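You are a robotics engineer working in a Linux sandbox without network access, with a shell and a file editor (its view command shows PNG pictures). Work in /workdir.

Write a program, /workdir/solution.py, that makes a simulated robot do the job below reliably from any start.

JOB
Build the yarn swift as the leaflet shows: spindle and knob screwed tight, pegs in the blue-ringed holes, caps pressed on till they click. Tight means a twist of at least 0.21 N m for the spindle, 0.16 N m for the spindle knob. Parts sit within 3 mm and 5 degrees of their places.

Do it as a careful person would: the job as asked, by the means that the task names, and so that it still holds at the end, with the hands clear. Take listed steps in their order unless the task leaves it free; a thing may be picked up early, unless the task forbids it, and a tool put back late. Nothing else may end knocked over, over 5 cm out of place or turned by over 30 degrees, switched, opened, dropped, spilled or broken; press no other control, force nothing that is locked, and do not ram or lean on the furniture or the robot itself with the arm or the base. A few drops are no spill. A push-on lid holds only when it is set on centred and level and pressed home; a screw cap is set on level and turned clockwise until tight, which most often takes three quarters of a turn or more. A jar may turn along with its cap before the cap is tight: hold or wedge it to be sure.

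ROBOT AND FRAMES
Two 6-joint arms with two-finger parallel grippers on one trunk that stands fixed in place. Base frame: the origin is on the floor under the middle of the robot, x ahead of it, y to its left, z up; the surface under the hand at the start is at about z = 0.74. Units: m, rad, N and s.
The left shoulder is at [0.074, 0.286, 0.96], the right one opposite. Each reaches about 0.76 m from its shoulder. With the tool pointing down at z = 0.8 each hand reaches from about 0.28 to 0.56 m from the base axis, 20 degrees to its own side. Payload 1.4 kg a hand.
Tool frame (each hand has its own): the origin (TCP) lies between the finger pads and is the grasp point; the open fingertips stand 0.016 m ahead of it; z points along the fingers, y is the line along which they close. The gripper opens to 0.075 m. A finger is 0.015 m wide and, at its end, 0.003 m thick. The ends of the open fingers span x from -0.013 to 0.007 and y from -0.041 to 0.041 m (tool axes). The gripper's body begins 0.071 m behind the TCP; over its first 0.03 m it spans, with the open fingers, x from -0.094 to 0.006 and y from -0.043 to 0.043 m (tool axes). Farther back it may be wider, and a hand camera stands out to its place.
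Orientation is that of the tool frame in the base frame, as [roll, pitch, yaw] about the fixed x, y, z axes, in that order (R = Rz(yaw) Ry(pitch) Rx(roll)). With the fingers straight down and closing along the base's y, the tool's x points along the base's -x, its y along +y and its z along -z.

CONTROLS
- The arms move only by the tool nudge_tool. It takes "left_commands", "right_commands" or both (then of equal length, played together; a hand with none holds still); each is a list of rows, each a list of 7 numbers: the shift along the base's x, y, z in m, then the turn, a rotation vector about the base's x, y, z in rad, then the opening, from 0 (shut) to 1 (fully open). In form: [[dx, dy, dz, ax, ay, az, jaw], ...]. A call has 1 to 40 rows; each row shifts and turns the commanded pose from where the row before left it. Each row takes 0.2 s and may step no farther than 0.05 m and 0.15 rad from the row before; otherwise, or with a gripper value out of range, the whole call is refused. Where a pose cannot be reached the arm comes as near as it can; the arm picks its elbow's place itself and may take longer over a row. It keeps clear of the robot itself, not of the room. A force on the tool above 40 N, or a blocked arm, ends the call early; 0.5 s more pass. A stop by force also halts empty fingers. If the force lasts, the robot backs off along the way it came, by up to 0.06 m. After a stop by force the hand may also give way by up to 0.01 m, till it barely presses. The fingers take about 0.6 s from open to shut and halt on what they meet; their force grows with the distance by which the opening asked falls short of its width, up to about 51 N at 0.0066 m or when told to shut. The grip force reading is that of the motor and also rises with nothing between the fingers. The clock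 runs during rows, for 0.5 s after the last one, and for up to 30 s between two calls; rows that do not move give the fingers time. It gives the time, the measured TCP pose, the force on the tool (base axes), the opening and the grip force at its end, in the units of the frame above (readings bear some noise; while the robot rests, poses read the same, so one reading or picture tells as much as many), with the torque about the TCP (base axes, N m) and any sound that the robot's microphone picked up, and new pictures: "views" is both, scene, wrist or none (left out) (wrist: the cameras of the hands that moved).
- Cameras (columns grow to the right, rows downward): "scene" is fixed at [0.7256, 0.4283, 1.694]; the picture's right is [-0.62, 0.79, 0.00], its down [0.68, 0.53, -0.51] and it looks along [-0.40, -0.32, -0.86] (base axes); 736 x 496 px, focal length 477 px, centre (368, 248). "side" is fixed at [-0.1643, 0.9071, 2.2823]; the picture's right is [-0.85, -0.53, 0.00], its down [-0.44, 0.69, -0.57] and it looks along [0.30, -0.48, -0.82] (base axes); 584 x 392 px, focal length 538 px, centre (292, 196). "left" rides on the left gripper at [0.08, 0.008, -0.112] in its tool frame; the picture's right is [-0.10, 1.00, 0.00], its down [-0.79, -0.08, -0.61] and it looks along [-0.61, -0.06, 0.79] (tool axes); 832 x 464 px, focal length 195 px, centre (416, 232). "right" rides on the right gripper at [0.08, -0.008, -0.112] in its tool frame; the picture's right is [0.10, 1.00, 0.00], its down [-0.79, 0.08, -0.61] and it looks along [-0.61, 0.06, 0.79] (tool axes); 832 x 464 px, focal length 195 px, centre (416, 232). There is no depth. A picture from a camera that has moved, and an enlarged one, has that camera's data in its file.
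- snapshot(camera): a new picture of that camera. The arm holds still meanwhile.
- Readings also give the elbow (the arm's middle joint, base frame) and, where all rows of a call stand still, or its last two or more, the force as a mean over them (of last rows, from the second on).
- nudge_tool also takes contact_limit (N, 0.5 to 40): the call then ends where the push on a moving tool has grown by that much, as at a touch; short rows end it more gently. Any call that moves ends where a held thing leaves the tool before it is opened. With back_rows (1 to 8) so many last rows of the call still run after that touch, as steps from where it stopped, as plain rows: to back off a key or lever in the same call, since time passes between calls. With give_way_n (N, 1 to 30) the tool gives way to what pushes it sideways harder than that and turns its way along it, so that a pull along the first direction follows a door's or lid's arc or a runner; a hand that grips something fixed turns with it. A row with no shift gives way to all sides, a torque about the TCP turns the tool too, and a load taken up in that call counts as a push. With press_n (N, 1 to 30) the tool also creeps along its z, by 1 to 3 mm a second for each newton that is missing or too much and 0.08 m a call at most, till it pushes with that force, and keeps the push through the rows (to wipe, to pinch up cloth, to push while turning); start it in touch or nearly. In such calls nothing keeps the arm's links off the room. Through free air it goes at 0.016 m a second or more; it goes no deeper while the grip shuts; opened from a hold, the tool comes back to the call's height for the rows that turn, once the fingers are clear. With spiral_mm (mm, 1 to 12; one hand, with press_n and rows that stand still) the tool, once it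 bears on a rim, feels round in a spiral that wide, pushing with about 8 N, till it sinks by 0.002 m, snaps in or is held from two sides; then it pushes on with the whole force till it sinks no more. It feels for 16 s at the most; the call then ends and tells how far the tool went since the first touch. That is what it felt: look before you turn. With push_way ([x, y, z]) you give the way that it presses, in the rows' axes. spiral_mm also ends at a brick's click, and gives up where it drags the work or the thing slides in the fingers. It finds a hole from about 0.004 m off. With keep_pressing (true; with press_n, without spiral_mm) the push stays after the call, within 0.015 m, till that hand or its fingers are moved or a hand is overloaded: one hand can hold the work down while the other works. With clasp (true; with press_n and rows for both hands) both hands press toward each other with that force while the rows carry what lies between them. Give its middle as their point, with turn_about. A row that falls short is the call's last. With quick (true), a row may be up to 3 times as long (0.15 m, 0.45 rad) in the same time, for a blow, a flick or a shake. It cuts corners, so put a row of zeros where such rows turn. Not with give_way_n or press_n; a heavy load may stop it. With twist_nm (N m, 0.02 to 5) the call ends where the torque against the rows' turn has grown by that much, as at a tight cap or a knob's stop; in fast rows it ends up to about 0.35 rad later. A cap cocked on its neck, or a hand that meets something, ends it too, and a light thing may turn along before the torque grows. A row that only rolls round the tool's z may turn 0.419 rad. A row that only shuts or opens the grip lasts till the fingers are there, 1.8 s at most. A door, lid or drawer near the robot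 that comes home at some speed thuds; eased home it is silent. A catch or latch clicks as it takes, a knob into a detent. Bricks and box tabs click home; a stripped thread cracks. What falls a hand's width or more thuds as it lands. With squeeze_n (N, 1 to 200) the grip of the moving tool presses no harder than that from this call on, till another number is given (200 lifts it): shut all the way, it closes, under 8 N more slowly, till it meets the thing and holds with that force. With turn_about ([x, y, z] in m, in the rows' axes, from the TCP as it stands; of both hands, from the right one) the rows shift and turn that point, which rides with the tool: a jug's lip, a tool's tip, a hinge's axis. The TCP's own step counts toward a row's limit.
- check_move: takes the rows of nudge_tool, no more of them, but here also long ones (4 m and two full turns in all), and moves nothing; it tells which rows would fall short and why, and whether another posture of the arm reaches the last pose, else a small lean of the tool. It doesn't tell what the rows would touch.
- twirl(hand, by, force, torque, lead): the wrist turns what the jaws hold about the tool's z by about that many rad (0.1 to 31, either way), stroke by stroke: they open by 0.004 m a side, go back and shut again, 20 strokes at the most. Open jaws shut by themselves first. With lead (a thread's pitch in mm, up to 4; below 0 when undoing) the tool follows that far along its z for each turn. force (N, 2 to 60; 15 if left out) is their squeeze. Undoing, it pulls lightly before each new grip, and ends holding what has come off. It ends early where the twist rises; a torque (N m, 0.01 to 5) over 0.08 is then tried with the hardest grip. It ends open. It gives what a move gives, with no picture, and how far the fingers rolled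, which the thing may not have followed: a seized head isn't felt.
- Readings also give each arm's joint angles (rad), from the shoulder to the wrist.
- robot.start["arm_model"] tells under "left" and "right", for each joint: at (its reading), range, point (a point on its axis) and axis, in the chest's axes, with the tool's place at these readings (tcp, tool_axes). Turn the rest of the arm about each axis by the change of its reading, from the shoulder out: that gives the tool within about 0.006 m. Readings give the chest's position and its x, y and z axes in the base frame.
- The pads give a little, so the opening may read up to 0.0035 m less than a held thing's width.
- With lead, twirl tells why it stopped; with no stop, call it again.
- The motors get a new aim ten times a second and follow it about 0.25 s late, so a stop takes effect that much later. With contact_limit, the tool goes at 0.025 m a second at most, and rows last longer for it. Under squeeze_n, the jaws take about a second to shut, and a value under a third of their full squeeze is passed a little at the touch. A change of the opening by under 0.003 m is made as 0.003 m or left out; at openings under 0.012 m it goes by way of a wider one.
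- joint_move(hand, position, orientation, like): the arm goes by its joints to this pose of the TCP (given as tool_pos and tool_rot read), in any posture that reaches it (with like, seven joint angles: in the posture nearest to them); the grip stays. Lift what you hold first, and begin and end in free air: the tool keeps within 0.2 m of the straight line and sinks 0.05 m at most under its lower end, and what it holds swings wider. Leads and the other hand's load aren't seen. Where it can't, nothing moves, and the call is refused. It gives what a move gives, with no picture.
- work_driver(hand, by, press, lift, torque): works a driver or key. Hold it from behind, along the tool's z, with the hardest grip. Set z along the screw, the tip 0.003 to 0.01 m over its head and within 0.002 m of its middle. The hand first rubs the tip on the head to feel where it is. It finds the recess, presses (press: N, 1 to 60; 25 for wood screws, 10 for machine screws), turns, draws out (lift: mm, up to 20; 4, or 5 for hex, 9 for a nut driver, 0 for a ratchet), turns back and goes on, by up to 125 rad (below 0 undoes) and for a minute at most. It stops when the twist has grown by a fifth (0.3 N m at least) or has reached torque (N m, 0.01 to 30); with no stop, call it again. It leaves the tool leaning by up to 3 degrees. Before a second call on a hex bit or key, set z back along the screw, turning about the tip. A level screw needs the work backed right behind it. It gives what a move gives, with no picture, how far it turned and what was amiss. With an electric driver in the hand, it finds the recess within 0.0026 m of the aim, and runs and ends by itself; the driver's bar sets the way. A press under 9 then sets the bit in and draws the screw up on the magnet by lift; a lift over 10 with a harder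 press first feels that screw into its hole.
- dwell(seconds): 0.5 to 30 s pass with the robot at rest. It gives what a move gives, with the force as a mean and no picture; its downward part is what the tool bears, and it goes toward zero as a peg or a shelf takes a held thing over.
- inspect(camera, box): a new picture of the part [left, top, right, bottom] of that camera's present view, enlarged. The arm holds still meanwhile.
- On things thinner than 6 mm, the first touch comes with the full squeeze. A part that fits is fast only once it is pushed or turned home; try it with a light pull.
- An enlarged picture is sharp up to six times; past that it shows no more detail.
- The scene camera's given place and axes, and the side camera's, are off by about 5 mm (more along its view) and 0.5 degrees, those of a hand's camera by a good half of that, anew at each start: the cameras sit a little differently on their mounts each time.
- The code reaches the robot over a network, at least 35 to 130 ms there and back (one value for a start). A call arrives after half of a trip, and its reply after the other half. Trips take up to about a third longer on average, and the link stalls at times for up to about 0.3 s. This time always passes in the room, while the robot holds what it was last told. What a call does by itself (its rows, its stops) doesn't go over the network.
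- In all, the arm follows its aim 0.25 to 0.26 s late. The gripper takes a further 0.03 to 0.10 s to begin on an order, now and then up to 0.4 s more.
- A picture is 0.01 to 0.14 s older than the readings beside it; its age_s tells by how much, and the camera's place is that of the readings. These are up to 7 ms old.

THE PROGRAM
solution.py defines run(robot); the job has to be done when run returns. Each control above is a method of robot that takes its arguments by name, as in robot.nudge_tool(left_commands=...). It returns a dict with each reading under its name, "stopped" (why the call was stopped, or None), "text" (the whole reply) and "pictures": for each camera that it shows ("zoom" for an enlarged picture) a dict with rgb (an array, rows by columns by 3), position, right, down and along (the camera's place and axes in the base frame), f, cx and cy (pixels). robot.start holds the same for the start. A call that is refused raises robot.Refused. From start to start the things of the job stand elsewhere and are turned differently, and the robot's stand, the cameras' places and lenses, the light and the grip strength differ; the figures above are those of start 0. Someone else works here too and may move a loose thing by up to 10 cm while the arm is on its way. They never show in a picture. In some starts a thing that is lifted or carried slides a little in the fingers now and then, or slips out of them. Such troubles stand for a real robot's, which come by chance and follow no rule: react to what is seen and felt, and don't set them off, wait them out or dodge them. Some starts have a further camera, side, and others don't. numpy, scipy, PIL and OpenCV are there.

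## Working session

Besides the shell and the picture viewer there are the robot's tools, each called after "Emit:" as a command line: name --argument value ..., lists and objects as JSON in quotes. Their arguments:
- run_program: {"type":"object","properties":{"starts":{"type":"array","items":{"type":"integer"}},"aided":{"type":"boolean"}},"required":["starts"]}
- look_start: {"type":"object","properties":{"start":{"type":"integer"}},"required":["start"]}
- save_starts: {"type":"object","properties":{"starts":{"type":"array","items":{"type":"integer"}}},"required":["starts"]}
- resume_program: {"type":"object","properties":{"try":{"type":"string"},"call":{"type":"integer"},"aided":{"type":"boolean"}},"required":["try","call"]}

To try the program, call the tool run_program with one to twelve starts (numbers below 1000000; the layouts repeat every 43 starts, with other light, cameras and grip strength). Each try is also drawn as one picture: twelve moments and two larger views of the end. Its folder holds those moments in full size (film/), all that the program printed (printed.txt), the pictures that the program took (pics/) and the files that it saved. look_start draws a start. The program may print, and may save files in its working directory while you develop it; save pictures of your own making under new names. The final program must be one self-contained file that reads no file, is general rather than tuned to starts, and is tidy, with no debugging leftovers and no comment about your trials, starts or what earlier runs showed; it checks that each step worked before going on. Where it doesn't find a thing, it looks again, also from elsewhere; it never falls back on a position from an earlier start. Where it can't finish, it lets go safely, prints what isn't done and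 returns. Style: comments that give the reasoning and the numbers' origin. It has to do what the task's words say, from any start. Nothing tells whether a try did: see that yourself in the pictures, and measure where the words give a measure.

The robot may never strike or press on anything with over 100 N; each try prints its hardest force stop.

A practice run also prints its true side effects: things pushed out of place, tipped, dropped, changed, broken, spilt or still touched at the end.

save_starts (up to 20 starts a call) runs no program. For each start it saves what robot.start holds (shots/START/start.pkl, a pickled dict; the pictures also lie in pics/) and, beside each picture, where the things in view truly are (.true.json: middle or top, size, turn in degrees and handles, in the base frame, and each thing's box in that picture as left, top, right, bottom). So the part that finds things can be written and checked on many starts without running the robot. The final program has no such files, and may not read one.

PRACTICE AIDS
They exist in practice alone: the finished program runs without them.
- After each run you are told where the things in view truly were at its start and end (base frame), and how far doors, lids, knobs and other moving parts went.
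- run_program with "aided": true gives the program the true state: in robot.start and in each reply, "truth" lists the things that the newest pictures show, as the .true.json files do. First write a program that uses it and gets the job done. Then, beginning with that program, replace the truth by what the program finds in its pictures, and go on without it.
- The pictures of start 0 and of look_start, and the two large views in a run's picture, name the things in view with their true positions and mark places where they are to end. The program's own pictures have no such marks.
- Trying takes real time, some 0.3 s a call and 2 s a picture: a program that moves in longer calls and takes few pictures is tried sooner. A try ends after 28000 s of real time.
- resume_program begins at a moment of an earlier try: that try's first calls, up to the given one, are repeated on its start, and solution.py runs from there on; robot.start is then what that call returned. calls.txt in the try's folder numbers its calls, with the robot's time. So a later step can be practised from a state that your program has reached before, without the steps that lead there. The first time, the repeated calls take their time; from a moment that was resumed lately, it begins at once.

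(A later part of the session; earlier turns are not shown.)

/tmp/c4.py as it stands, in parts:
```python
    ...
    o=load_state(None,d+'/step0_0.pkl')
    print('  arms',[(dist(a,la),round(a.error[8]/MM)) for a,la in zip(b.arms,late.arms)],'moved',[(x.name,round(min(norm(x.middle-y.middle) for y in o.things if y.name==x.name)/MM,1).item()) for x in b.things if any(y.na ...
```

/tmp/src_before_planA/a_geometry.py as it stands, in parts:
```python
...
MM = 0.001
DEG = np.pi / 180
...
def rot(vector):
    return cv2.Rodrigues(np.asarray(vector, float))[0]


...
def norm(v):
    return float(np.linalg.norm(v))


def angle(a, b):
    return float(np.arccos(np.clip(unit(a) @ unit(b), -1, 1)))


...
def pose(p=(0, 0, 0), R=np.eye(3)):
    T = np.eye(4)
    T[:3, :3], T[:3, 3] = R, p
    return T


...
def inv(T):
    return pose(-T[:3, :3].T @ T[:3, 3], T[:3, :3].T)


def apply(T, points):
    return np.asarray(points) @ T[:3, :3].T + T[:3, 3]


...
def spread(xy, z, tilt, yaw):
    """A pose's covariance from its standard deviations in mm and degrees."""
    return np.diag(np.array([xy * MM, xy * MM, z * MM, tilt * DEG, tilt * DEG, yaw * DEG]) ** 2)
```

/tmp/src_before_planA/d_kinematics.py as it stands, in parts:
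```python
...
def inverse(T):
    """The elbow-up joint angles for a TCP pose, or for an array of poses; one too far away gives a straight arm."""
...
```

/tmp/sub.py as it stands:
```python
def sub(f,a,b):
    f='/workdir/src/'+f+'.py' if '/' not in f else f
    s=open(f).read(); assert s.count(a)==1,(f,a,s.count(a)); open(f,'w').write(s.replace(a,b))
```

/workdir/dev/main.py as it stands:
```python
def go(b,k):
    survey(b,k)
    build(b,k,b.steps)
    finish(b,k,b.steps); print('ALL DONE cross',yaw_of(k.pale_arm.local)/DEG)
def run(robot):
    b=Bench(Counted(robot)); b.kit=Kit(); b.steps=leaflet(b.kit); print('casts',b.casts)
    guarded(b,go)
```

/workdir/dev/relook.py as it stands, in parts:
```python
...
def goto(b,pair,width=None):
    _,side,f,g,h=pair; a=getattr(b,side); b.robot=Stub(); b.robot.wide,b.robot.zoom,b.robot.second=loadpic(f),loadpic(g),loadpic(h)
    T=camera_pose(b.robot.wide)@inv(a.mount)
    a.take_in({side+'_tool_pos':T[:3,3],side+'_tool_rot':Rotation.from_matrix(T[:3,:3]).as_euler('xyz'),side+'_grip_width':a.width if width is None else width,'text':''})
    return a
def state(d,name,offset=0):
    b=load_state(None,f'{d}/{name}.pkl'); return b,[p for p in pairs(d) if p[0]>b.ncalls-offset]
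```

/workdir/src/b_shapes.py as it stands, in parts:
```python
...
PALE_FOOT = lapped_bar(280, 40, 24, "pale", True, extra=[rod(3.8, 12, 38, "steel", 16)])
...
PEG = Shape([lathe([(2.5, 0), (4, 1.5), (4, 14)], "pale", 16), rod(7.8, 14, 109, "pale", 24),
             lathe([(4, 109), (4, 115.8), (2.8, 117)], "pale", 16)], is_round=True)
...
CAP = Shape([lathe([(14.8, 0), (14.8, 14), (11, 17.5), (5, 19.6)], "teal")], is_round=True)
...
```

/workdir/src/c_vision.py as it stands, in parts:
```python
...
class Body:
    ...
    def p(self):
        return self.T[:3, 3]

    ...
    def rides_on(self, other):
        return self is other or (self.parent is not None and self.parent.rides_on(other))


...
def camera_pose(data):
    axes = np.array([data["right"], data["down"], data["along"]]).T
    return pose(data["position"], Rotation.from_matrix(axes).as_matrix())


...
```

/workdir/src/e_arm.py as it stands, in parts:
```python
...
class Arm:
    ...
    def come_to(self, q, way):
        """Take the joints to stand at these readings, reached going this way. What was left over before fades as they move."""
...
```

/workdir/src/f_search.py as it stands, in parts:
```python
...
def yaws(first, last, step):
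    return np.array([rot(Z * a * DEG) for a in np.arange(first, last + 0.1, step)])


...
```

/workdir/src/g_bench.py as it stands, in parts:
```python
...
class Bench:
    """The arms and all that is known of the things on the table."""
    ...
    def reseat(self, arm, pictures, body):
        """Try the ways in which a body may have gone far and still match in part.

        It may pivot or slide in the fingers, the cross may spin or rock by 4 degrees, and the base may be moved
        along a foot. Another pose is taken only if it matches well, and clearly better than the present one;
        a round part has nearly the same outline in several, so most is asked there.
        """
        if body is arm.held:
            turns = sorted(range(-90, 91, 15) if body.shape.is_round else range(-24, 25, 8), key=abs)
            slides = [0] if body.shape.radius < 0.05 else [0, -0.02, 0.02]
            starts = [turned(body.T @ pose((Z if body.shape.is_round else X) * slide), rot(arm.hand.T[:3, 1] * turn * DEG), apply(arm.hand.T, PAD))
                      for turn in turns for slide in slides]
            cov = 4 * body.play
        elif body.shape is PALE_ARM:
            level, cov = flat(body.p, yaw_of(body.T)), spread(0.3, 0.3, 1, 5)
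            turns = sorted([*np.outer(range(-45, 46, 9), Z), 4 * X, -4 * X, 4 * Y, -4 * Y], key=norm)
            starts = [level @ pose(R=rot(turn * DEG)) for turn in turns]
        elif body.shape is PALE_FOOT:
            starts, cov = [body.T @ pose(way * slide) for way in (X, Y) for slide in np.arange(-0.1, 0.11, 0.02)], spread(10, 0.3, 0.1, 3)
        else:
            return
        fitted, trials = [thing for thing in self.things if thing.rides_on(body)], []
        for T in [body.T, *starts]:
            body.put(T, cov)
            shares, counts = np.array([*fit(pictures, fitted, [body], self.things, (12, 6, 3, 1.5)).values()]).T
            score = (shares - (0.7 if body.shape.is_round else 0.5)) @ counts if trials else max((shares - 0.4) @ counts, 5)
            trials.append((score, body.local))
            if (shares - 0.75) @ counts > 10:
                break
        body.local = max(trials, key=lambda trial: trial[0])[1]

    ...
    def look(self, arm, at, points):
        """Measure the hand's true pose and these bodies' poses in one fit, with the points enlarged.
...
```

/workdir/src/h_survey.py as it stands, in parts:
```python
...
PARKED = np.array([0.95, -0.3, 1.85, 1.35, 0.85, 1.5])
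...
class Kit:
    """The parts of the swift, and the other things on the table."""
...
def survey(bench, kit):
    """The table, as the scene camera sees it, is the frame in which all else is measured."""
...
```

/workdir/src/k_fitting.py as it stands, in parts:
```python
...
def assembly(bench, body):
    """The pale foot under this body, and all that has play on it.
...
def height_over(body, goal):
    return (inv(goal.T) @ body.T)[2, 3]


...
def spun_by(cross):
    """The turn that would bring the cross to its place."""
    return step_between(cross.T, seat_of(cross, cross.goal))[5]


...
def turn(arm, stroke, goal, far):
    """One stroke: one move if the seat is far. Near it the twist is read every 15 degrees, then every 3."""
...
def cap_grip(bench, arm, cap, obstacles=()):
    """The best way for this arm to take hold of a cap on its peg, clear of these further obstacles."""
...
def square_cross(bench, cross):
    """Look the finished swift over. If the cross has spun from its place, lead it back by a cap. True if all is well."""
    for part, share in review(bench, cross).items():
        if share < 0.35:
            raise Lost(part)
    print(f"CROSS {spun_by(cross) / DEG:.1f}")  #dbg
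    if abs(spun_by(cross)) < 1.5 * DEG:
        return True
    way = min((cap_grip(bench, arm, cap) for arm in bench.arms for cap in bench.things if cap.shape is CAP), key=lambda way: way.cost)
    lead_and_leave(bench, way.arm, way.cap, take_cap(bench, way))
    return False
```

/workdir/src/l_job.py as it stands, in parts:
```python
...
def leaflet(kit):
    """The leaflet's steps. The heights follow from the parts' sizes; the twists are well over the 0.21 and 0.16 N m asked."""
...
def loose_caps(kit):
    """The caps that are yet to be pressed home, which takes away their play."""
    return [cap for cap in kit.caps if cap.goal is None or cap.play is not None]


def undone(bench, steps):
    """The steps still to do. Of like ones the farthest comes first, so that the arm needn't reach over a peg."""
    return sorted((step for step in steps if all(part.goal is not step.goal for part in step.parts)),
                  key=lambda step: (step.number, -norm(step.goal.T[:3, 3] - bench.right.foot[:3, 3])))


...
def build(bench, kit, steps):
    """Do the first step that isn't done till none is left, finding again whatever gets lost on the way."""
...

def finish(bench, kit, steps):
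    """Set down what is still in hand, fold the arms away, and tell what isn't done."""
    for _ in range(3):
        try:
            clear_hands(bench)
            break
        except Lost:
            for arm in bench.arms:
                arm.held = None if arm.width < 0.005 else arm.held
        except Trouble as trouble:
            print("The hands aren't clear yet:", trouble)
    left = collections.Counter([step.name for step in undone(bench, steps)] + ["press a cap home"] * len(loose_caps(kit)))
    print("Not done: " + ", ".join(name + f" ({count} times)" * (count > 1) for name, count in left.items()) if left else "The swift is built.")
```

```bash
cd /workdir && sed -i 's/,1).item())/,1))/' /tmp/c4.py && python3 - <<'E'
exec(open('/tmp/sub.py').read())
sub('g_bench','''        It may pivot or slide in the fingers, the cross may spin or rock by 4 degrees, and the base may be moved
        along a foot. Another pose is taken only if it matches well, and clearly better than the present one;
        a round part has nearly the same outline in several, so most is asked there.
        """
''','''        It may pivot or slide in the fingers, the cross may spin or rock by 4 degrees, a capped peg may wedge in its
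        hole at 8 degrees, and the base may be moved along a foot. Another pose is taken only if it matches well, and
        clearly better than the present one; a round part has nearly the same outline in several, so most is asked there.
        """
        fitted, trials = [thing for thing in self.things if thing.rides_on(body)], []
''')
sub('g_bench','''        elif body.shape is PALE_FOOT:
            starts, cov''','''        elif body.shape is PEG and len(fitted) > 1:
            starts, cov = [body.T @ pose(R=rot(turn[0] * 7 * DEG)) for turn in yaws(0, 315, 45)], spread(0.3, 0.5, 2, 1)
        elif body.shape is PALE_FOOT:
            starts, cov''')
sub('g_bench','''            return
        fitted, trials = [thing for thing in self.things if thing.rides_on(body)], []
        for T''','''            return
        for T''')
E
cat > /tmp/c5.py <<'E'
import sys; ds=sys.argv[1:]
exec(open('/workdir/dev/relook.py').read())
import io,contextlib
def shot(*a): pass
for d in ds:
    d='/workdir/runs/'+d
    for name in ('step15_0','step15_1','step15_2'):
      b,P=state(d,name)
      for pair in P[:1] if not ('32' in d[-2:] and name=='step15_2') else P:
        for a in b.arms: a.come_to(PARKED*a.mirror,a.way)
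        a=goto(b,pair,.04)
        Tc=camera_pose(b.robot.second)
        if norm(Tc[:3,3]-b.left.camera.p)<.1: b.left.come_to(inverse(inv(b.left.foot)@Tc@inv(b.left.mount)),b.left.way)
        sw=assembly(b,b.kit.pale_arm); out=io.StringIO(); t=time.time()
        with contextlib.redirect_stdout(out): sh=b.look(a,sw,np.vstack([apply(p.T,p.shape.corners) for p in sw]))
        print(d[-7:],name,'lean',[f"{angle(p.axis,p.parent.axis)/DEG:.1f}/{angle(p.axis,Z)/DEG:.1f}" for p in b.kit.pegs],'h',[f"{height_over(p,p.goal)/MM:.1f}" for p in b.kit.pegs],'share',[f"{sh[p]:.2f}" for p in b.kit.pegs],f"cross tilt {angle(b.kit.pale_arm.axis,Z)/DEG:.1f}",out.getvalue().strip(),f'{time.time()-t:.0f}s',flush=True)
E
(OMP_NUM_THREADS=1 python3 /tmp/c5.py 041_start32 041_start28 041_start29 041_start30 > /tmp/o1.txt 2>&1 &
OMP_NUM_THREADS=1 python3 /tmp/c5.py 041_start31 041_start34 041_start35 041_start36 041_start37 > /tmp/o2.txt 2>&1; wait); cat /tmp/o1.txt /tmp/o2.txt
```

```text
start32 step15_0 lean ['0.5/0.6', '0.5/0.5', '0.3/0.3', '0.2/0.2'] h ['0.6', '0.2', '0.4', '0.4'] share ['0.98', '0.96', '0.94', '0.99'] cross tilt 0.1 <s 0.82 2s
start32 step15_1 lean ['0.6/0.7', '0.5/0.6', '0.3/0.4', '0.2/0.2'] h ['0.5', '0.3', '0.5', '0.7'] share ['0.99', '0.98', '0.95', '0.99'] cross tilt 0.1 <s 0.82 2s
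start32 step15_2 lean ['8.0/8.0', '0.5/0.5', '0.5/0.5', '0.3/0.2'] h ['1.2', '0.4', '0.4', '-0.1'] share ['0.98', '0.99', '0.94', '1.00'] cross tilt 0.1 peg 0.21/73  <s 0.79 3s
start32 step15_2 lean ['7.8/7.8', '0.5/0.5', '0.5/0.5', '0.2/0.2'] h ['1.5', '0.2', '0.4', '-0.1'] share ['0.97', '0.98', '0.95', '0.98'] cross tilt 0.1 peg 0.23/76  <s 0.81 3s
start32 step15_2 lean ['7.8/7.8', '0.5/0.5', '0.5/0.5', '0.2/0.2'] h ['1.5', '0.2', '0.4', '-0.1'] share ['0.98', '0.98', '0.93', '0.97'] cross tilt 0.1 peg 0.16/76  <s 0.82 3s
start28 step15_0 lean ['0.1/0.1', '0.2/0.3', '0.2/0.2', '0.1/0.1'] h ['0.0', '0.3', '0.5', '0.7'] share ['0.95', '0.93', '1.00', '1.00'] cross tilt 0.1 <s 0.83 2s
start28 step15_1 lean ['0.1/0.1', '0.0/0.1', '0.2/0.2', '0.3/0.2'] h ['-0.0', '0.2', '0.3', '0.4'] share ['0.95', '0.93', '1.00', '1.00'] cross tilt 0.0 <s 0.82 2s
start28 step15_2 lean ['0.1/0.1', '0.0/0.0', '0.4/0.4', '0.3/0.3'] h ['-0.1', '0.3', '0.3', '0.2'] share ['0.97', '0.92', '1.00', '0.99'] cross tilt 0.0 <s 0.79 2s
start29 step15_0 lean ['0.3/0.2', '0.6/0.5', '0.3/0.2', '0.0/0.1'] h ['0.3', '0.0', '0.3', '0.5'] share ['0.95', '0.80', '0.96', '1.00'] cross tilt 0.1 cap 0.65/62 <s 0.76 2s
start29 step15_1 lean ['0.3/0.3', '0.6/0.5', '0.4/0.3', '0.2/0.2'] h ['0.4', '0.1', '0.5', '0.3'] share ['0.95', '0.81', '0.97', '0.99'] cross tilt 0.1 <s 0.81 2s
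start29 step15_2 lean ['0.4/0.4', '0.7/0.6', '0.2/0.1', '0.2/0.3'] h ['0.4', '0.2', '0.4', '0.1'] share ['0.95', '0.82', '0.97', '1.00'] cross tilt 0.1 <s 0.78 2s
start30 step15_0 lean ['0.4/0.4', '0.3/0.3', '0.1/0.2', '0.4/0.3'] h ['0.3', '0.2', '0.3', '0.7'] share ['0.98', '1.00', '0.99', '0.95'] cross tilt 0.2 <s 0.85 2s
start30 step15_1 lean ['0.4/0.4', '0.4/0.3', '0.1/0.2', '0.3/0.3'] h ['0.4', '-0.0', '-0.0', '0.7'] share ['0.99', '1.00', '0.99', '0.94'] cross tilt 0.2 <s 0.83 2s
start30 step15_2 lean ['0.6/0.6', '0.6/0.4', '0.1/0.2', '0.2/0.1'] h ['-0.0', '0.1', '0.1', '-0.3'] share ['0.98', '1.00', '0.98', '0.96'] cross tilt 0.2 <s 0.84 2s
start31 step15_0 lean ['0.2/0.1', '0.0/0.1', '0.1/0.1', '0.1/0.1'] h ['0.1', '0.6', '0.7', '0.7'] share ['0.98', '0.99', '0.94', '0.98'] cross tilt 0.0 <s 0.84 2s
start31 step15_1 lean ['0.3/0.4', '0.2/0.1', '0.2/0.2', '0.2/0.2'] h ['0.2', '0.7', '0.4', '0.5'] share ['0.99', '0.99', '0.94', '0.98'] cross tilt 0.1 <s 0.87 2s
start31 step15_2 lean ['0.1/0.0', '0.2/0.3', '0.2/0.2', '0.2/0.2'] h ['-0.1', '0.6', '0.7', '0.4'] share ['1.00', '0.98', '0.94', '0.96'] cross tilt 0.0 <s 0.89 2s
start34 step15_0 lean ['0.3/0.2', '0.2/0.0', '0.3/0.2', '0.3/0.2'] h ['0.7', '0.6', '0.5', '0.1'] share ['0.92', '0.99', '0.99', '1.00'] cross tilt 0.2 <s 0.87 2s
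start34 step15_1 lean ['0.2/0.2', '0.5/0.4', '0.1/0.1', '0.5/0.4'] h ['0.7', '0.5', '0.5', '0.1'] share ['0.93', '0.97', '0.99', '1.00'] cross tilt 0.1 <s 0.83 2s
start34 step15_2 lean ['0.6/0.5', '0.0/0.2', '0.1/0.1', '0.5/0.4'] h ['0.3', '0.3', '0.5', '-0.0'] share ['0.92', '0.80', '0.99', '1.00'] cross tilt 0.2 <s 0.82 2s
start35 step15_0 lean ['0.2/0.2', '1.5/1.6', '0.3/0.3', '0.3/0.4'] h ['0.5', '0.0', '0.1', '0.5'] share ['0.90', '0.98', '0.94', '0.99'] cross tilt 0.1 <l 0.78 2s
start35 step15_1 lean ['0.2/0.2', '1.3/1.4', '0.4/0.4', '0.3/0.4'] h ['0.6', '0.1', '0.2', '0.2'] share ['0.91', '0.98', '0.92', '0.97'] cross tilt 0.1 <l 0.81 2s
start35 step15_2 lean ['0.6/0.4', '0.9/0.8', '1.6/1.5', '0.8/0.7'] h ['0.4', '0.3', '-0.3', '0.0'] share ['0.93', '0.99', '0.95', '0.97'] cross tilt 0.1 <l 0.23 1s
start36 step15_0 lean ['0.3/0.2', '0.4/0.3', '0.2/0.2', '0.4/0.3'] h ['-0.1', '-0.0', '0.3', '0.1'] share ['1.00', '0.97', '0.92', '0.96'] cross tilt 0.2 <s 0.87 2s
start36 step15_1 lean ['0.2/0.2', '0.4/0.3', '0.1/0.1', '0.4/0.3'] h ['-0.1', '-0.1', '-0.2', '-0.2'] share ['1.00', '0.98', '0.92', '0.97'] cross tilt 0.2 <s 0.85 2s
start36 step15_2 lean ['0.3/0.2', '0.5/0.5', '0.3/0.4', '0.4/0.3'] h ['-0.3', '-0.2', '-0.1', '-0.1'] share ['1.00', '0.98', '0.94', '0.99'] cross tilt 0.1 <s 0.84 2s
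start37 step15_0 lean ['0.6/0.6', '0.7/0.8', '0.1/0.1', '0.1/0.1'] h ['0.5', '0.1', '0.5', '0.5'] share ['0.97', '0.91', '0.98', '0.98'] cross tilt 0.1 <l 0.74 2s
start37 step15_1 lean ['0.7/0.8', '0.4/0.6', '0.1/0.2', '0.5/0.5'] h ['0.2', '-0.1', '0.5', '-0.2'] share ['0.96', '0.96', '0.97', '0.99'] cross tilt 0.2 <l 0.69 2s
start37 step15_2 lean ['0.4/0.3', '0.6/0.8', '0.5/0.4', '0.3/0.3'] h ['0.2', '-0.4', '0.6', '-0.2'] share ['0.96', '0.96', '0.99', '0.98'] cross tilt 0.2 <l 0.70 2s
```

```bash
cd /workdir && for s in 28 29 30 31 32 34 35 36 37; do echo "=== $s"; grep -n -E "LOST|anew|seek|AMISS|leant|CRASH|TIGHT|met something|! " runs/041_start$s/printed.txt | grep -v "heard: snap" | cut -c1-200; grep -o -E "== step[0-9]+_[1-9][0-9]*" runs/041_start$s/printed.txt | tr '\n' ' '; echo; done
```

```text
=== 28
40:[25] pale foot 0.67/234 spindle 0.05/252 [26] pale foot 0.67/234 spindle 0.06/252 <l 0.69 [27] [28] pale foot 0.65/232 spindle 0.04/253 [29] pale foot 0.66/230 spindle 0.05/254 <l 0.68 [30] LOST sp
42:seek spindle
75: <r 0.87 [47] TIGHT h -0.6 to go 0.2
139: <s 0.84 [85] TIGHT h -0.2 to go -0.8
== step2_1 == step2_2 == step15_1 == step15_2 
=== 29
28:[14] AMISS (1.3 -1.4 7.5 | 0.5 0.0 0.1)
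33:[16] AMISS (-0.7 0.6 9.6 | 0.6 1.3 -0.0)
35:AMISS (-0.8 0.7 -11.5 | -0.4 -1.1 0.1)
41:AMISS (-1.8 -3.3 -6.2 | -0.9 0.5 -0.5)
67: <l 0.82 [33] TIGHT h -0.3 to go 0.2
109:[60] AMISS (-0.8 0.2 7.6 | 0.4 0.2 -0.1)
111:AMISS (0.4 1.0 -7.7 | -0.5 -0.3 0.2)
136: <l 0.83 [72] TIGHT h 0.1 to go -0.8
145:AMISS (-0.1 -2.4 -5.7 | -0.6 0.7 -0.2)
== step15_1 == step15_2 
=== 30
32:AMISS (0.2 2.3 -6.2 | 0.8 0.2 -0.1)
34:AMISS (-2.5 -6.2 3.2 | 0.9 1.1 -0.1)
66:spindle 0.67/356 <r 0.85 [40] TIGHT h -0.4 to go 0.2
133: <l 0.75 [80] TIGHT h -0.0 to go -0.8
== step15_1 == step15_2 
=== 31
50: <l 0.85 [25] TIGHT h -0.7 to go 0.2
110: <l 0.85 [59] TIGHT h -0.6 to go -0.8
== step15_1 == step15_2 
=== 32
55: <l 0.81 [28] TIGHT h -0.5 to go 0.2
72:   ! nudge_tool 310 stopped in row 4 (left hand): the held thing left the tool; the commanded pose is now the measured one stopped in row 4 (left hand): the held thing left the tool; the commanded 
73:LOST pale arm
75:seek pale arm
124: <s 0.83 [69] TIGHT h -0.8 to go -0.8
187:AMISS (2.5 0.1 6.6 | -0.3 -0.4 0.2)
229:AMISS (2.2 -2.4 5.3 | -1.0 -0.7 -0.0)
243:astir 0 [164] peg 0.21/77 [165] peg 0.32/78 <s 0.84 [166] LOST peg
245:seek peg
== step4_1 == step4_2 == step15_1 == step15_2 == step15_3 == step15_4 
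=== 34
56: <r 0.86 [30] TIGHT h -0.7 to go 0.2
116: <r 0.72 [64] TIGHT h -1.0 to go -0.8
== step15_1 == step15_2 
=== 35
18:AMISS (3.4 0.8 5.0 | 0.1 -0.8 0.0)
75:spindle 0.65/329 <s 0.77 [45] TIGHT h -0.6 to go 0.2
137:knob 0.64/274 <l 0.55 [81] TIGHT h 0.1 to go -0.8
== step15_1 == step15_2 
=== 36
23:AMISS (-3.3 -1.9 -5.1 | -0.6 0.9 -0.5)
44: <l 0.87 [20] TIGHT h -0.5 to go 0.2
106: <l 0.79 [58] TIGHT h -0.3 to go -0.8
== step15_1 == step15_2 
=== 37
37:AMISS (-3.2 -3.6 -4.0 | -0.9 0.9 0.2)
57: <r 0.89 [35] TIGHT h -0.7 to go 0.2
86:   ! nudge_tool 348 stopped in row 3 (left hand): the held thing left the tool; the commanded pose is now the measured one stopped in row 3 (left hand): the held thing left the tool; the commanded 
87:LOST dark arm
89:seek dark arm
128: <r 0.80 [73] TIGHT h 0.2 to go -0.8
== step5_1 == step5_2 == step15_1 == step15_2 
```

```bash
cd /workdir && python3 - <<'E'
exec(open('/tmp/sub.py').read())
sub('k_fitting','''    """Look the finished swift over. If the cross has spun from its place, lead it back by a cap. True if all is well."""
''','''    """Look the finished swift over. If the cross has spun or a peg has wedged askew, lead it back by a cap. True if all is well.

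    From afar a peg's lean is measured to 1.5 degrees.
    """
''')
sub('k_fitting','''    print(f"CROSS {spun_by(cross) / DEG:.1f}")  #dbg
    if abs(spun_by(cross)) < 1.5 * DEG:
        return True
    way = min((cap_grip(bench, arm, cap) for arm in bench.arms for cap in bench.things if cap.shape is CAP), key=lambda way: way.cost)
''','''    caps = [thing for thing in bench.things if thing.shape is CAP]
    askew = [cap for cap in caps if angle(cap.axis, Z) > 3 * DEG or height_over(cap.parent, cap.parent.goal) > 3 * MM]
    print(f"CROSS {spun_by(cross) / DEG:.1f}", [round(angle(cap.axis, Z) / DEG, 1) for cap in caps])  #dbg
    if abs(spun_by(cross)) < 1.5 * DEG and not askew:
        return True
    way = min((cap_grip(bench, arm, cap) for arm in bench.arms for cap in askew or caps), key=lambda way: way.cost)
''')
sub('l_job','''def finish(bench, kit, steps):
    """Set down what is still in hand, fold the arms away, and tell what isn't done."""
''','''def finish(bench):
    """Set down what is still in hand, and fold the arms away."""
''')
sub('l_job','''            print("The hands aren't clear yet:", trouble)
    left = collections.Counter([step.name for step in undone(bench, steps)] + ["press a cap home"] * len(loose_caps(kit)))
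    print("Not done: " + ", ".join(name + f" ({count} times)" * (count > 1) for name, count in left.items()) if left else "The swift is built.")
''','''            print("The hands aren't clear yet:", trouble)


def not_done(bench, kit, steps):
    left = [step.name for step in undone(bench, steps)] + ["press a cap home"] * len(loose_caps(kit)) + ["set the cross and pegs straight"]
    return ", ".join(name + f" ({count} times)" * (count > 1) for name, count in collections.Counter(left).items())
''')
open('src/z_run.py','w').write('''

def run(robot):
    bench, kit = Bench(robot), Kit()
    steps = leaflet(kit)
    try:
        survey(bench, kit)
        build(bench, kit, steps)
        print("The swift is built.")
    except Exception as error:
        print(f"Giving up: {error!r}. Not done: {not_done(bench, kit, steps)}.")
    finish(bench)
''')
sub('/workdir/dev/main.py','finish(b,k,b.steps)','finish(b)')
E
sed -n 28,50p runs/041_start28/printed.txt | cut -c1-400; echo; sed -n 20,45p runs/041_start29/printed.txt | cut -c1-300; sed -n 100,114p runs/041_start29/printed.txt | cut -c1-300; cat src/i_plan.py
```

```text
plan spindle 7.5 stops 0 [('r', 55, 45, 2.4), ('r', 55, 60, 2.0)]
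examine spindle 0.95 (0.5 0.5 0.1 | 0.6 -0.4 0.1) tilt 106
[16] examine spindle 0.93 (-0.2 -0.3 -0.2 | 0.1 -0.4 -0.3) tilt 106
[17] at grip (0.4 0.6 0.1 | 0.1 -0.4 0.0) width 10.6
[18] spindle 0.89/132 in hand (-0.4 -0.6 4.6 | 2.9 0.4 0.1) plan spindle 1.7 stops 0 [('r', 0, 57, 1.7)]
== hover106 call 106 t 171 cpu 81
spindle 0.88/128 <s 0.87 (0.9 -0.2 -3.1)> [19] in hand (-0.8 0.8 8.8 | -1.6 -0.0 -0.2) miss (-3.2 0.9 -0.2 | 2.4 0.6 -0.0)
spindle 0.80/112 <s 0.86 (-0.3 -1.3 -1.0)> [20] in hand (1.2 -4.5 4.1 | 4.2 1.6 -0.2) miss (1.3 -6.2 -4.7 | -3.8 -1.5 0.0)
spindle 0.86/108 <s 0.87 (-0.7 -0.4 -0.2)> [21] in hand (0.7 0.6 1.4 | -0.8 0.9 -0.4) miss (-1.2 -1.2 -4.9 | 0.2 0.2 -0.0)
spindle 0.83/92 <s 0.87 (-0.5 -0.7 -0.3)> [22] in hand (1.3 -0.1 2.6 | -0.3 1.2 -0.4) miss (-0.1 -1.0 -4.8 | 0.4 0.4 -0.0)
spindle 0.88/95 <s 0.86 (-0.7 -0.4 1.1)> [23] in hand (1.1 0.1 -0.3 | 0.0 1.0 -0.3) miss (-0.2 -1.7 -2.9 | 0.3 -0.0 0.0)
15:(0.2 1.4 13.5) 12:(-0.9 -1.1 8.6) 9:(0.2 0.2 8.7) 8:(-0.0 0.0 8.2) spindle 0.88/97 <s 0.87 (-0.9 -0.1 2.0)> [24] in hand (1.1 -0.0 -0.8 | 0.2 1.1 -0.4) LEFT [ 0.23 -0.01  1.99]
[25] pale foot 0.67/234 spindle 0.05/252 [26] pale foot 0.67/234 spindle 0.06/252 <l 0.69 [27] [28] pale foot 0.65/232 spindle 0.04/253 [29] pale foot 0.66/230 spindle 0.05/254 <l 0.68 [30] LOST spindle
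== step2_1 call 144 t 199 cpu 103
seek spindle
spindle 0.73
== step2_2 call 148 t 212 cpu 106
plan spindle 12.0 stops 20 [('l', 56, 46, 3.2), ('l', np.int64(56), 50, 2.1), ('l', 49, 15, 0.3), ('l', 49, 15, 0.4)]
examine spindle 0.75 (-1.1 -0.2 0.5 | 0.5 -0.9 -3.0) tilt 106
[31] examine spindle 0.78 (-0.9 1.6 0.3 | 0.1 0.2 0.3) tilt 106
[32] at grip (-0.0 -0.5 -0.4 | -0.1 0.0 -0.4) width 10.6
[33] spindle 0.69/130 [34] spindle 0.65/129 in hand (0.5 -0.7 1.3 | -0.0 -0.2 0.1) plan spindle 5.8 stops 20 [('l', 0, 50, 2.1), ('l', 49, 15, 0.3), ('l', 49, 15, 0.4)]
[35] spindle 0.94/161 in hand (0.6 -0.1 0.8 | 0.3 -0.3 0.1) set down (0.3 -1.3 -1.2 | 0.2 0.8 -0.2)

dark foot 0.99/182 <r 0.78 (-0.1 -1.0 -0.1)> [9] in hand (1.5 0.3 0.2 | -1.2 0.0 -0.5) miss (-2.1 -1.1 13.4 | -1.6 0.3 0.1)
dark foot 1.00/182 <r 0.58 (0.3 -0.5 -0.1)> [10] in hand (1.4 -0.2 -0.3 | 0.4 0.2 -0.2) miss (-1.0 0.3 -1.0 | 0.0 -0.0 -0.0)
27:(-0.1 -0.4 26.4) 24:(-1.4 1.3 21.5) 21:(-0.2 -0.2 20.2) 13:(-1.2 0.8 8.1) 5:(-0.6 -0.4 2.2) 0:(-0.3 -0.5 -0.0) dark foot 0.96/172 <r 0.68 (0.0 -1.0 -1.1)> [11] in hand (1.5 -0.2 -0.6 | 0.1 0.2 -0.3) LEFT [ 0.18 -0.08 -0.22]
 <r 0.88 [12] SEATED? dark foot (0.2 0.2 -0.4 | -0.1 -0.2 -0.1)
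== step2_0 call 80 t 138 cpu 72
plan spindle 8.5 stops 0 [('r', 13, 45, 3.5), ('r', 13, 60, 2.0)]
examine spindle 0.87 (0.4 0.9 -0.5 | -0.2 -0.3 -1.1) tilt 105
[13] examine spindle 0.81 (0.2 -0.2 0.1 | 0.1 0.0 0.1) tilt 105
[14] AMISS (1.3 -1.4 7.5 | 0.5 0.0 0.1)
at grip (0.8 -1.2 7.6 | 0.5 0.1 0.1) width 45.0
plan spindle 11.4 stops 20 [('r', 13, 45, 6.4), ('r', 13, 60, 2.0)]
examine spindle 0.89 (-0.3 0.4 0.1 | 0.0 0.1 -0.3) tilt 105
[15] examine spindle 0.88 (-0.1 -0.6 -0.1 | 0.3 -0.3 0.3) tilt 105
[16] AMISS (-0.7 0.6 9.6 | 0.6 1.3 -0.0)
at grip (-1.4 0.7 9.7 | 0.6 1.5 0.0) width 44.8
AMISS (-0.8 0.7 -11.5 | -0.4 -1.1 0.1)
plan spindle 13.6 stops 20 [('r', 42, 30, 4.1), ('r', np.int64(42), 55, 2.9), ('r', 49, 15, 0.3), ('r', 49, 15, 0.3)]
examine spindle 0.95 (0.2 0.2 0.1 | 0.4 0.5 -0.0) tilt 106
[17] examine spindle 0.93 (-0.1 -0.3 0.4 | 0.3 -0.3 -0.1) tilt 106
[18] at grip (-0.6 0.2 2.2 | -0.0 0.3 -0.3) width 10.8
[19] spindle 0.96/180 in hand (-1.5 -1.6 1.1 | -0.2 -0.2 0.4) plan spindle 6.5 stops 20 [('r', 0, 54, 2.9), ('r', 49, 15, 0.3), ('r', 49, 15, 0.3)]
AMISS (-1.8 -3.3 -6.2 | -0.9 0.5 -0.5)
[20] spindle 0.69/152 [21] spindle 0.70/152 in hand (-1.6 0.4 3.8 | -5.5 -0.4 -0.3) set down (-0.4 1.6 3.2 | 1.0 -0.3 0.2)
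plan spindle 3.6 stops 20 [('r', 49, 15, 0.3), ('r', 49, 15, 0.3)]
examine spindle 0.81 (1.0 -9.3 -0.3 | -0.0 0.0 -90.6) tilt 0
[22] examine spindle 0.84 (0.8 0.0 0.1 | -0.0 0.0 0.0) tilt 0
dark arm 0.98/253 <s 0.91 (-0.1 0.2 0.1)> [54] in hand (1.6 -0.1 -0.1 | -0.0 -0.2 0.4) miss (1.7 1.3 -0.4 | -0.0 0.0 0.2)
dark arm 0.98/246 <s 0.90 (-0.1 0.3 0.1)> [55] in hand (1.6 -0.1 -0.1 | 0.0 -0.2 0.3) miss (0.4 2.5 -1.0 | 0.3 0.3 0.2)
dark arm 0.98/247 <s 0.90 (-0.1 0.2 0.1)> [56] in hand (1.6 -0.1 0.0 | -0.0 -0.2 0.3) miss (0.1 1.8 -0.8 | 0.3 0.1 0.1)
34:(-1.7 0.9 31.7) 31:(-1.8 1.5 29.6) 28:(-0.5 0.0 27.8) 20:(-2.3 2.5 15.9) 12:(-2.2 2.2 11.0) 4:(-0.5 0.7 0.3) 0:(-0.5 0.7 0.2) dark arm 0.96/234 <s 0.92 (0.1 -0.2 -0.1)> [57] in hand (1.6 -0.2 -0.4 | 0.1 -0.2 0.3) LEFT [ 0.33  0.   -0.15]
 <s 0.93 [58] SEATED? dark arm (-0.2 0.0 -0.3 | 0.3 0.0 -0.2)
== step6_0 call 409 t 650 cpu 146
plan knob 9.2 stops 0 [('r', 22, 45, 4.8), ('r', 22, 45, 1.4)]
examine knob 0.91 (-0.6 1.2 0.2 | -0.0 0.2 -17.6) tilt 0
[59] examine knob 0.85 (0.1 -0.4 -0.4 | 0.0 0.0 -19.9) tilt 0
[60] AMISS (-0.8 0.2 7.6 | 0.4 0.2 -0.1)
at grip (-0.5 0.6 8.0 | 0.4 0.2 0.1) width 47.6
AMISS (0.4 1.0 -7.7 | -0.5 -0.3 0.2)
plan knob 8.3 stops 0 [('r', 20, 30, 4.4), ('r', 20, 30, 0.9)]
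examine knob 0.89 (0.5 -0.4 0.2 | -0.1 0.0 15.6) tilt 0
[61] examine knob 0.90 (0.2 0.0 -0.1 | 0.0 -0.0 15.9) tilt 0


# ---------------------------------------------------------------- choosing grips and places

@functools.cache
def grips(shape):
    """Ways to hold a part: the hand's poses in its frame, and a cost for the less firm ones.

    A round part is taken at heights (mm) on its axis. A bar is taken just beside its notch, where the fingers
    clear the bar that crosses it, or farther out if need be; 9 or 4 mm deep; from its top or from a side.
    The hand may lean about the line between its pads.
    """
    options = []
    if shape.is_round:
        heights = {SPINDLE: (10, 32), BUSH: (6,), KNOB: (16,), CAP: (10,), PEG: (80, 60)}[shape]
        for z, lean in itertools.product(heights, np.arange(-165, 181, 15) * DEG):
            # The fingertips stay 2.8 mm short of the part's far end, on which it may be standing.
            tips = 2.8 + 7.5 * abs(np.cos(lean)) + 6 * abs(np.sin(lean))
            z = max(z, tips) if np.cos(lean) > 0 else min(z, shape.high[2] / MM - tips)
            options.append((pose(Z * z * MM, rot(Y * lean) @ DOWN), 0))
            # A part that lies by a plate's edge may leave room for the fingers only 4 mm higher up.
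            if abs(np.cos(lean)) < 0.75:
                options.append((options[-1][0] @ pose(-Z * 0.004), 1.5))
    else:
        section = shape.solids[0].corners.max(0) - shape.solids[0].middle
        for (x, cost), (roll, depth), lean in itertools.product(
                ((33, 0), (-46, 0.2), (60, 0.8), (-70, 1), (-100, 2.5)), ((0, 9), (0, 4), (90, 12), (-90, 12)), np.arange(-45, 46, 15) * DEG):
            top = section[1 if roll else 2]
            z = max(top - depth * MM, (2.8 + 7.5 * np.cos(lean) + 6 * abs(np.sin(lean))) * MM - top)
            options.append((pose(Z * section[2], rot(X * roll * DEG)) @ pose([x * MM, 0, z], rot(Y * lean) @ DOWN), cost + 0.8 * (depth < 5)))
    holds, costs = np.array([pad @ pose(-PAD) for pad, _ in options]), np.array([cost for _, cost in options])
    # Nothing but the pads may meet the part.
    free = [room([Body("hand", hand_shape(round(width_of(shape, hold) / MM) + 3), hold)], [Body("part", shape)], 0.01) > 0.5 * MM for hold in holds]
    return holds[free], costs[free]


def width_of(shape, hold):
    """How wide the part is where the pads of this hold meet it."""
    if not shape.is_round:
        return np.ptp(shape.solids[0].corners[:, np.abs(hold[:3, 1]).argmax()])
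    z = apply(hold, PAD)[2]
    return 2 * max([solid.corners[:, 1].max() for solid in shape.solids
                    if solid.corners[:, 2].min() < z + 5 * MM and solid.corners[:, 2].max() > z - 5 * MM], default=0)


def spins(shape):
    """The turns about its z that leave a part as it was, clockwise from above."""
    return np.array([flat(np.zeros(3), -a) for a in np.arange(0, 360, 15 if shape.is_round else 180) * DEG])


def nearest_spin(shape, goal, T):
    """Of the poses that are as good as the goal, the one nearest to T."""
    if shape.is_round:
        return pose(goal[:3, 3], swing(T[:3, 2], goal[:3, 2]) @ T[:3, :3])
    return max(goal @ spins(shape), key=lambda option: option[:3, 0] @ T[:3, 0])


def on_mat(table, points, margin):
    return np.all(np.abs(apply(inv(table.T), points))[:, :2] < TABLE.high[:2] - margin)


def lowest(poses, corners):
    """The lowest corner's height at each pose, given a row of poses and a set of corners for each hold."""
    return np.einsum("hsj,hcj->hsc", poses[..., 2, :3], corners).min(-1) + poses[..., 2, 3]


class Stances:
    """Hand poses of one arm, a row of them for each hold, and what each costs.

    Reach and the height above the table are worked out for all at once. Room among the obstacles, on
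    the way down from rise above as well, is slow to work out, so that is done only when asked.
    """

    def __init__(self, arm, poses, costs, widths, obstacles, rise, sides=(0.004,)):
        self.arm, self.poses, self.widths, self.obstacles, self.sides = arm, poses, widths, obstacles, sides
        self.low, self.high = arm.joints_for(poses), arm.joints_for(backed_off(poses, rise))
        ease = np.minimum(slack(self.low), slack(self.high))
        corners = np.array([hand_shape(round((width + 2 * sides[-1]) / MM)).corners for width in widths])
        above = lowest(poses, corners) - TABLE_TOP
        tilt = np.arccos(np.clip(-poses[..., 2, 2], -1, 1))
        # Postures in which something went wrong are shunned.
        costs = costs + sum(3 * np.exp(-np.sum((self.low - q) ** 2, -1) / 0.3 ** 2) for q in arm.mishaps)
        self.costs = np.where((ease > 0.04) & (above > 0.8 * MM) & (tilt < 70 * DEG),
                              costs + 0.15 / np.abs(ease) + tilt ** 2 + 0.1 * self.low[..., 5] ** 2 + 1.5 * MM / np.abs(above), np.inf)
        self.openings = np.zeros(self.costs.shape)

    def check(self, hold, spin):
        """Add the costs of a hidden view and of a tight squeeze, with the jaws opened less widely if that helps.

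        False if that was done before.
        """
        if self.openings[hold, spin] or self.costs[hold, spin] == np.inf:
            return False
        low, high, options = self.low[hold, spin], self.high[hold, spin], []
        for side in self.sides:
            opening, gap = min(FULL_OPENING, self.widths[hold] + 2 * side), 0.01
            for share in (0, 0.25, 0.6, 1):
                gap = gap if gap < 1 * MM else room(self.arm.outline(low + (high - low) * share, opening)[:3], self.obstacles, gap)
            options.append((4 * MM / gap - 0.4 + (self.sides[0] - side) / (3 * MM) if gap >= 1 * MM else np.inf, opening))
            if options[-1][0] < 1.3:
                break
        cost, self.openings[hold, spin] = min(options)
        eye = (self.arm.true_tcp(high) @ self.arm.mount)[:3, 3]
        sight = apply(self.poses[hold, spin], PAD) + 0.02 * np.array([X, -X, Y, -Y]) - eye
        self.costs[hold, spin] += cost + 6 * np.mean(trace(self.obstacles, eye, unit(sight))[0] < np.linalg.norm(sight, axis=1) - 0.03)
        return True

    def best(self, hold=0):
        """The cheapest checked stance of a hold: its cost, the hand's pose and the opening."""
        while self.check(hold, spin := self.costs[hold].argmin()):
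            pass
        return self.costs[hold, spin], self.poses[hold, spin], self.openings[hold, spin]

    def stroke(self, hold=0):
        """The longest run of neighbouring stances, up to 150 degrees, that are all free."""
        count = self.costs.shape[1]
        for spin in range(count):
            self.check(hold, spin)
        runs = [list(itertools.takewhile(lambda spin: self.costs[hold, spin] < 5, np.arange(first, first + 11) % count))
                for first in range(count)]
        return max(runs, key=lambda run: np.sum(1 / self.costs[hold, run] + 1))


class Goal:
    """Where a part is to go: a pose on a target body, and the play that it has there.

    They first touch at the height entry above that; a thread or a snap holds the part up at the height
    catch. A screw is to be tightened to twist (N m).
    """

    def __init__(self, target, local, entry=0.0, catch=0.0, twist=0.0, play=None):
        self.target, self.local, self.entry, self.catch, self.twist, self.play = target, local, entry, catch, twist, play

    @property
    def T(self):
        return self.target.T @ self.local


class Plan:
    """The cheapest way to bring a part to its goal, setting it down on the way where one grip won't do.

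    Setting down passes a part from hand to hand, turns it, or stands it up: let go within 20 degrees
    of a resting tilt, it rights itself. A bar would tip onto its side only beyond 59 degrees, so it is given 40.
    """

    def __init__(self, bench, body, goal):
        self.bench, self.body, self.shape, self.goal = bench, body, body.shape, goal
        self.holds, self.costs = grips(body.shape)
        self.obstacles = [thing for thing in bench.things if not thing.rides_on(body)] + [bench.stand]
        self.at_goal = [self.giving(arm, self.holds) for arm in bench.arms]
        self.stops = []

    def stances(self, arm, poses, costs, holds, *more):
        return Stances(arm, poses, costs, [width_of(self.shape, hold) for hold in holds], self.obstacles, *more)

    def taking(self, arm, T):
        if self.shape.is_round:
            # This spin makes one pair of the stances close their fingers level.
            T = T @ flat(np.zeros(3), np.arctan2(T[2, 1], T[2, 0]))
        poses = T @ spins(self.shape) @ self.holds[:, None]
        askew = np.abs(poses[..., 2, 1])
        return self.stances(arm, poses, self.costs[:, None] + np.where(askew < 0.7, 3 * askew ** 2, np.inf), self.holds, 0.05, (0.007, 0.003))

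    def giving(self, arm, holds):
        return self.stances(arm, self.goal.T @ spins(self.shape) @ holds[:, None], 0, holds, self.goal.entry + 0.015)

    def setting(self, arm, holds, T):
        level = T @ spins(self.shape) @ holds[:, None]
        if self.shape.is_round:
            options = [(level @ pose(R=rot(Y * lean * DEG)), 0.2, abs(lean) / (3 if self.shape is PEG else 12)) for lean in (0, -10, 10, -20, 20)]
        else:
            options = [(T @ spins(self.shape) @ pose(R=rot(X * roll * DEG)) @ holds[:, None], 0.8, abs(roll) / 10) for roll in (0, -40, 40)]
        poses = np.hstack([poses for poses, _, _ in options])
        costs = np.hstack([np.where(np.abs(poses[..., 2, 1]) < askew, cost, np.inf) for poses, askew, cost in options])

        # Where the fingertips would meet the table first, the part may drop the last few millimetres.
        parts = poses @ np.linalg.inv(holds)[:, None]
        tips = np.array([hand_shape(round(width_of(self.shape, hold) / MM) + 8).corners for hold in holds])
        bottom = parts[..., 2, 3] + (parts[..., 2, :3] @ self.shape.corners.T).min(-1)
        drop = (bottom + 2 * MM - lowest(poses, tips)).clip(0)
        poses[..., :2, 3] += T[:2, 3] - parts[..., :2, 3]
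        poses[..., 2, 3] += TABLE_TOP + drop - bottom
        return self.stances(arm, poses, costs + np.where(drop < 5 * MM, drop / (2.5 * MM), np.inf), holds, 0.04)

    def add_stops(self, count):
        """Draw resting poses on the open mat, at an easy distance from one of the arms, till there are so many."""
        bench, shape = self.bench, self.shape
        tilts = {SPINDLE: (0, 0, 105), KNOB: (0, 0, 90), CAP: (0, 0, 90), PEG: (90,)}.get(shape, (0,))
        for attempt in range(3000):
            if len(self.stops) >= count:
                break
            turn = rot(Z * bench.random.uniform(0, 2 * np.pi)) @ rot(Y * bench.random.choice(tilts) * DEG)
            middle = bench.arms[attempt % 2].foot[:3, 3] + rot(Z * bench.random.uniform(-1.2, 1.2))[0] * bench.random.uniform(0.25, 0.55)
            middle[2] = TABLE_TOP - ((shape.corners - shape.middle) @ turn[2]).min()
            ghost = Body("ghost", shape, pose(middle - turn @ shape.middle, turn))
            margin = 0.05 - attempt * 1e-5
            if on_mat(self.obstacles[0], apply(ghost.T, shape.corners), margin) and room([ghost], self.obstacles[1:], margin) >= margin:
                self.stops.append((ghost.T, [self.setting(arm, self.holds, ghost.T) for arm in bench.arms],
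                                   [self.taking(arm, ghost.T) for arm in bench.arms]))

    # A route is its cost and a chain of (stances, hold): taking, setting down, taking again, ..., giving.

    def route_by(self, takings, held):
        return min(((3 + cost + routes[hold][0], [(stances, hold)] + routes[hold][1]) for stances, routes in zip(takings, held)
                    for hold, cost in enumerate(stances.costs.min(1))), key=lambda route: route[0])

    def routes(self):
        """The best routes to the goal from each arm and hold, and from each stop."""
        held = [[(cost, [(stances, hold)]) for hold, cost in enumerate(stances.costs.min(1))] for stances in self.at_goal]
        for _ in range(3):
            lying = [self.route_by(takings, held) for _, _, takings in self.stops]
            for (_, settings, _), (rest, chain) in zip(self.stops, lying):
                for stances, routes in zip(settings, held):
                    costs = stances.costs.min(1) + rest
                    for hold in np.flatnonzero(costs < [route[0] for route in routes]):
                        routes[hold] = costs[hold], [(stances, hold)] + chain
        return held, lying

    def search(self, best_route):
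        """Check the route that seems best till it stays so; where it is dear, draw more stops and try again."""
        for count, content in ((0, 10), (20, 18), (50, 28), (100, 1000)):
            self.add_stops(count)
            while True:
                cost, chain = best_route()
                if cost > content:
                    break
                if not any([stances.check(hold, stances.costs[hold].argmin()) for stances, hold in chain]):
                    print(f"plan {self.body.name} {cost:.1f} stops {len(self.stops)}", [(st.arm.side[0], h, round(angle(st.poses[h, st.costs[h].argmin()][:3, 2], -Z) / DEG), round(st.costs[h].min(), 1).item()) for st, h in chain])  #dbg
                    return chain[0]
        raise Trouble(f"no grip brings the {self.body.name} to its place")

    def first_grip(self):
        """The arm, the hand's pose and the opening with which to take the part from where it lies."""
        takings = [self.taking(arm, self.body.T) for arm in self.bench.arms]
        stances, hold = self.search(lambda: self.route_by(takings, self.routes()[0]))
        return stances.arm, *stances.best(hold)[1:]

    def any_stop(self, arm):
        """The hand's pose at which to set down what it holds, when nothing more is to be done with it."""
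        self.add_stops(30)
        cost, hand, _ = min((self.setting(arm, arm.grasp[None], T).best() for T, _, _ in self.stops), key=lambda best: best[0])
        if cost == np.inf:
            raise Trouble(f"no place to set the {self.body.name} down")
        return hand

    def next_place(self, arm):
        """For the hold that the arm really has: the hand's pose to go to, and whether that is at the goal."""
        holds = arm.grasp[None]
        giving, settings = self.giving(arm, holds), []

        def best_route():
            settings.extend(self.setting(arm, holds, T) for T, _, _ in self.stops[len(settings):])
            return min([(giving.costs.min(), [(giving, 0)])] + [
                (stances.costs.min() + rest, [(stances, 0)] + chain) for stances, (rest, chain) in zip(settings, self.routes()[1])],
                key=lambda route: route[0])

        stances, _ = self.search(best_route)
        return stances.best()[1], stances is giving
```

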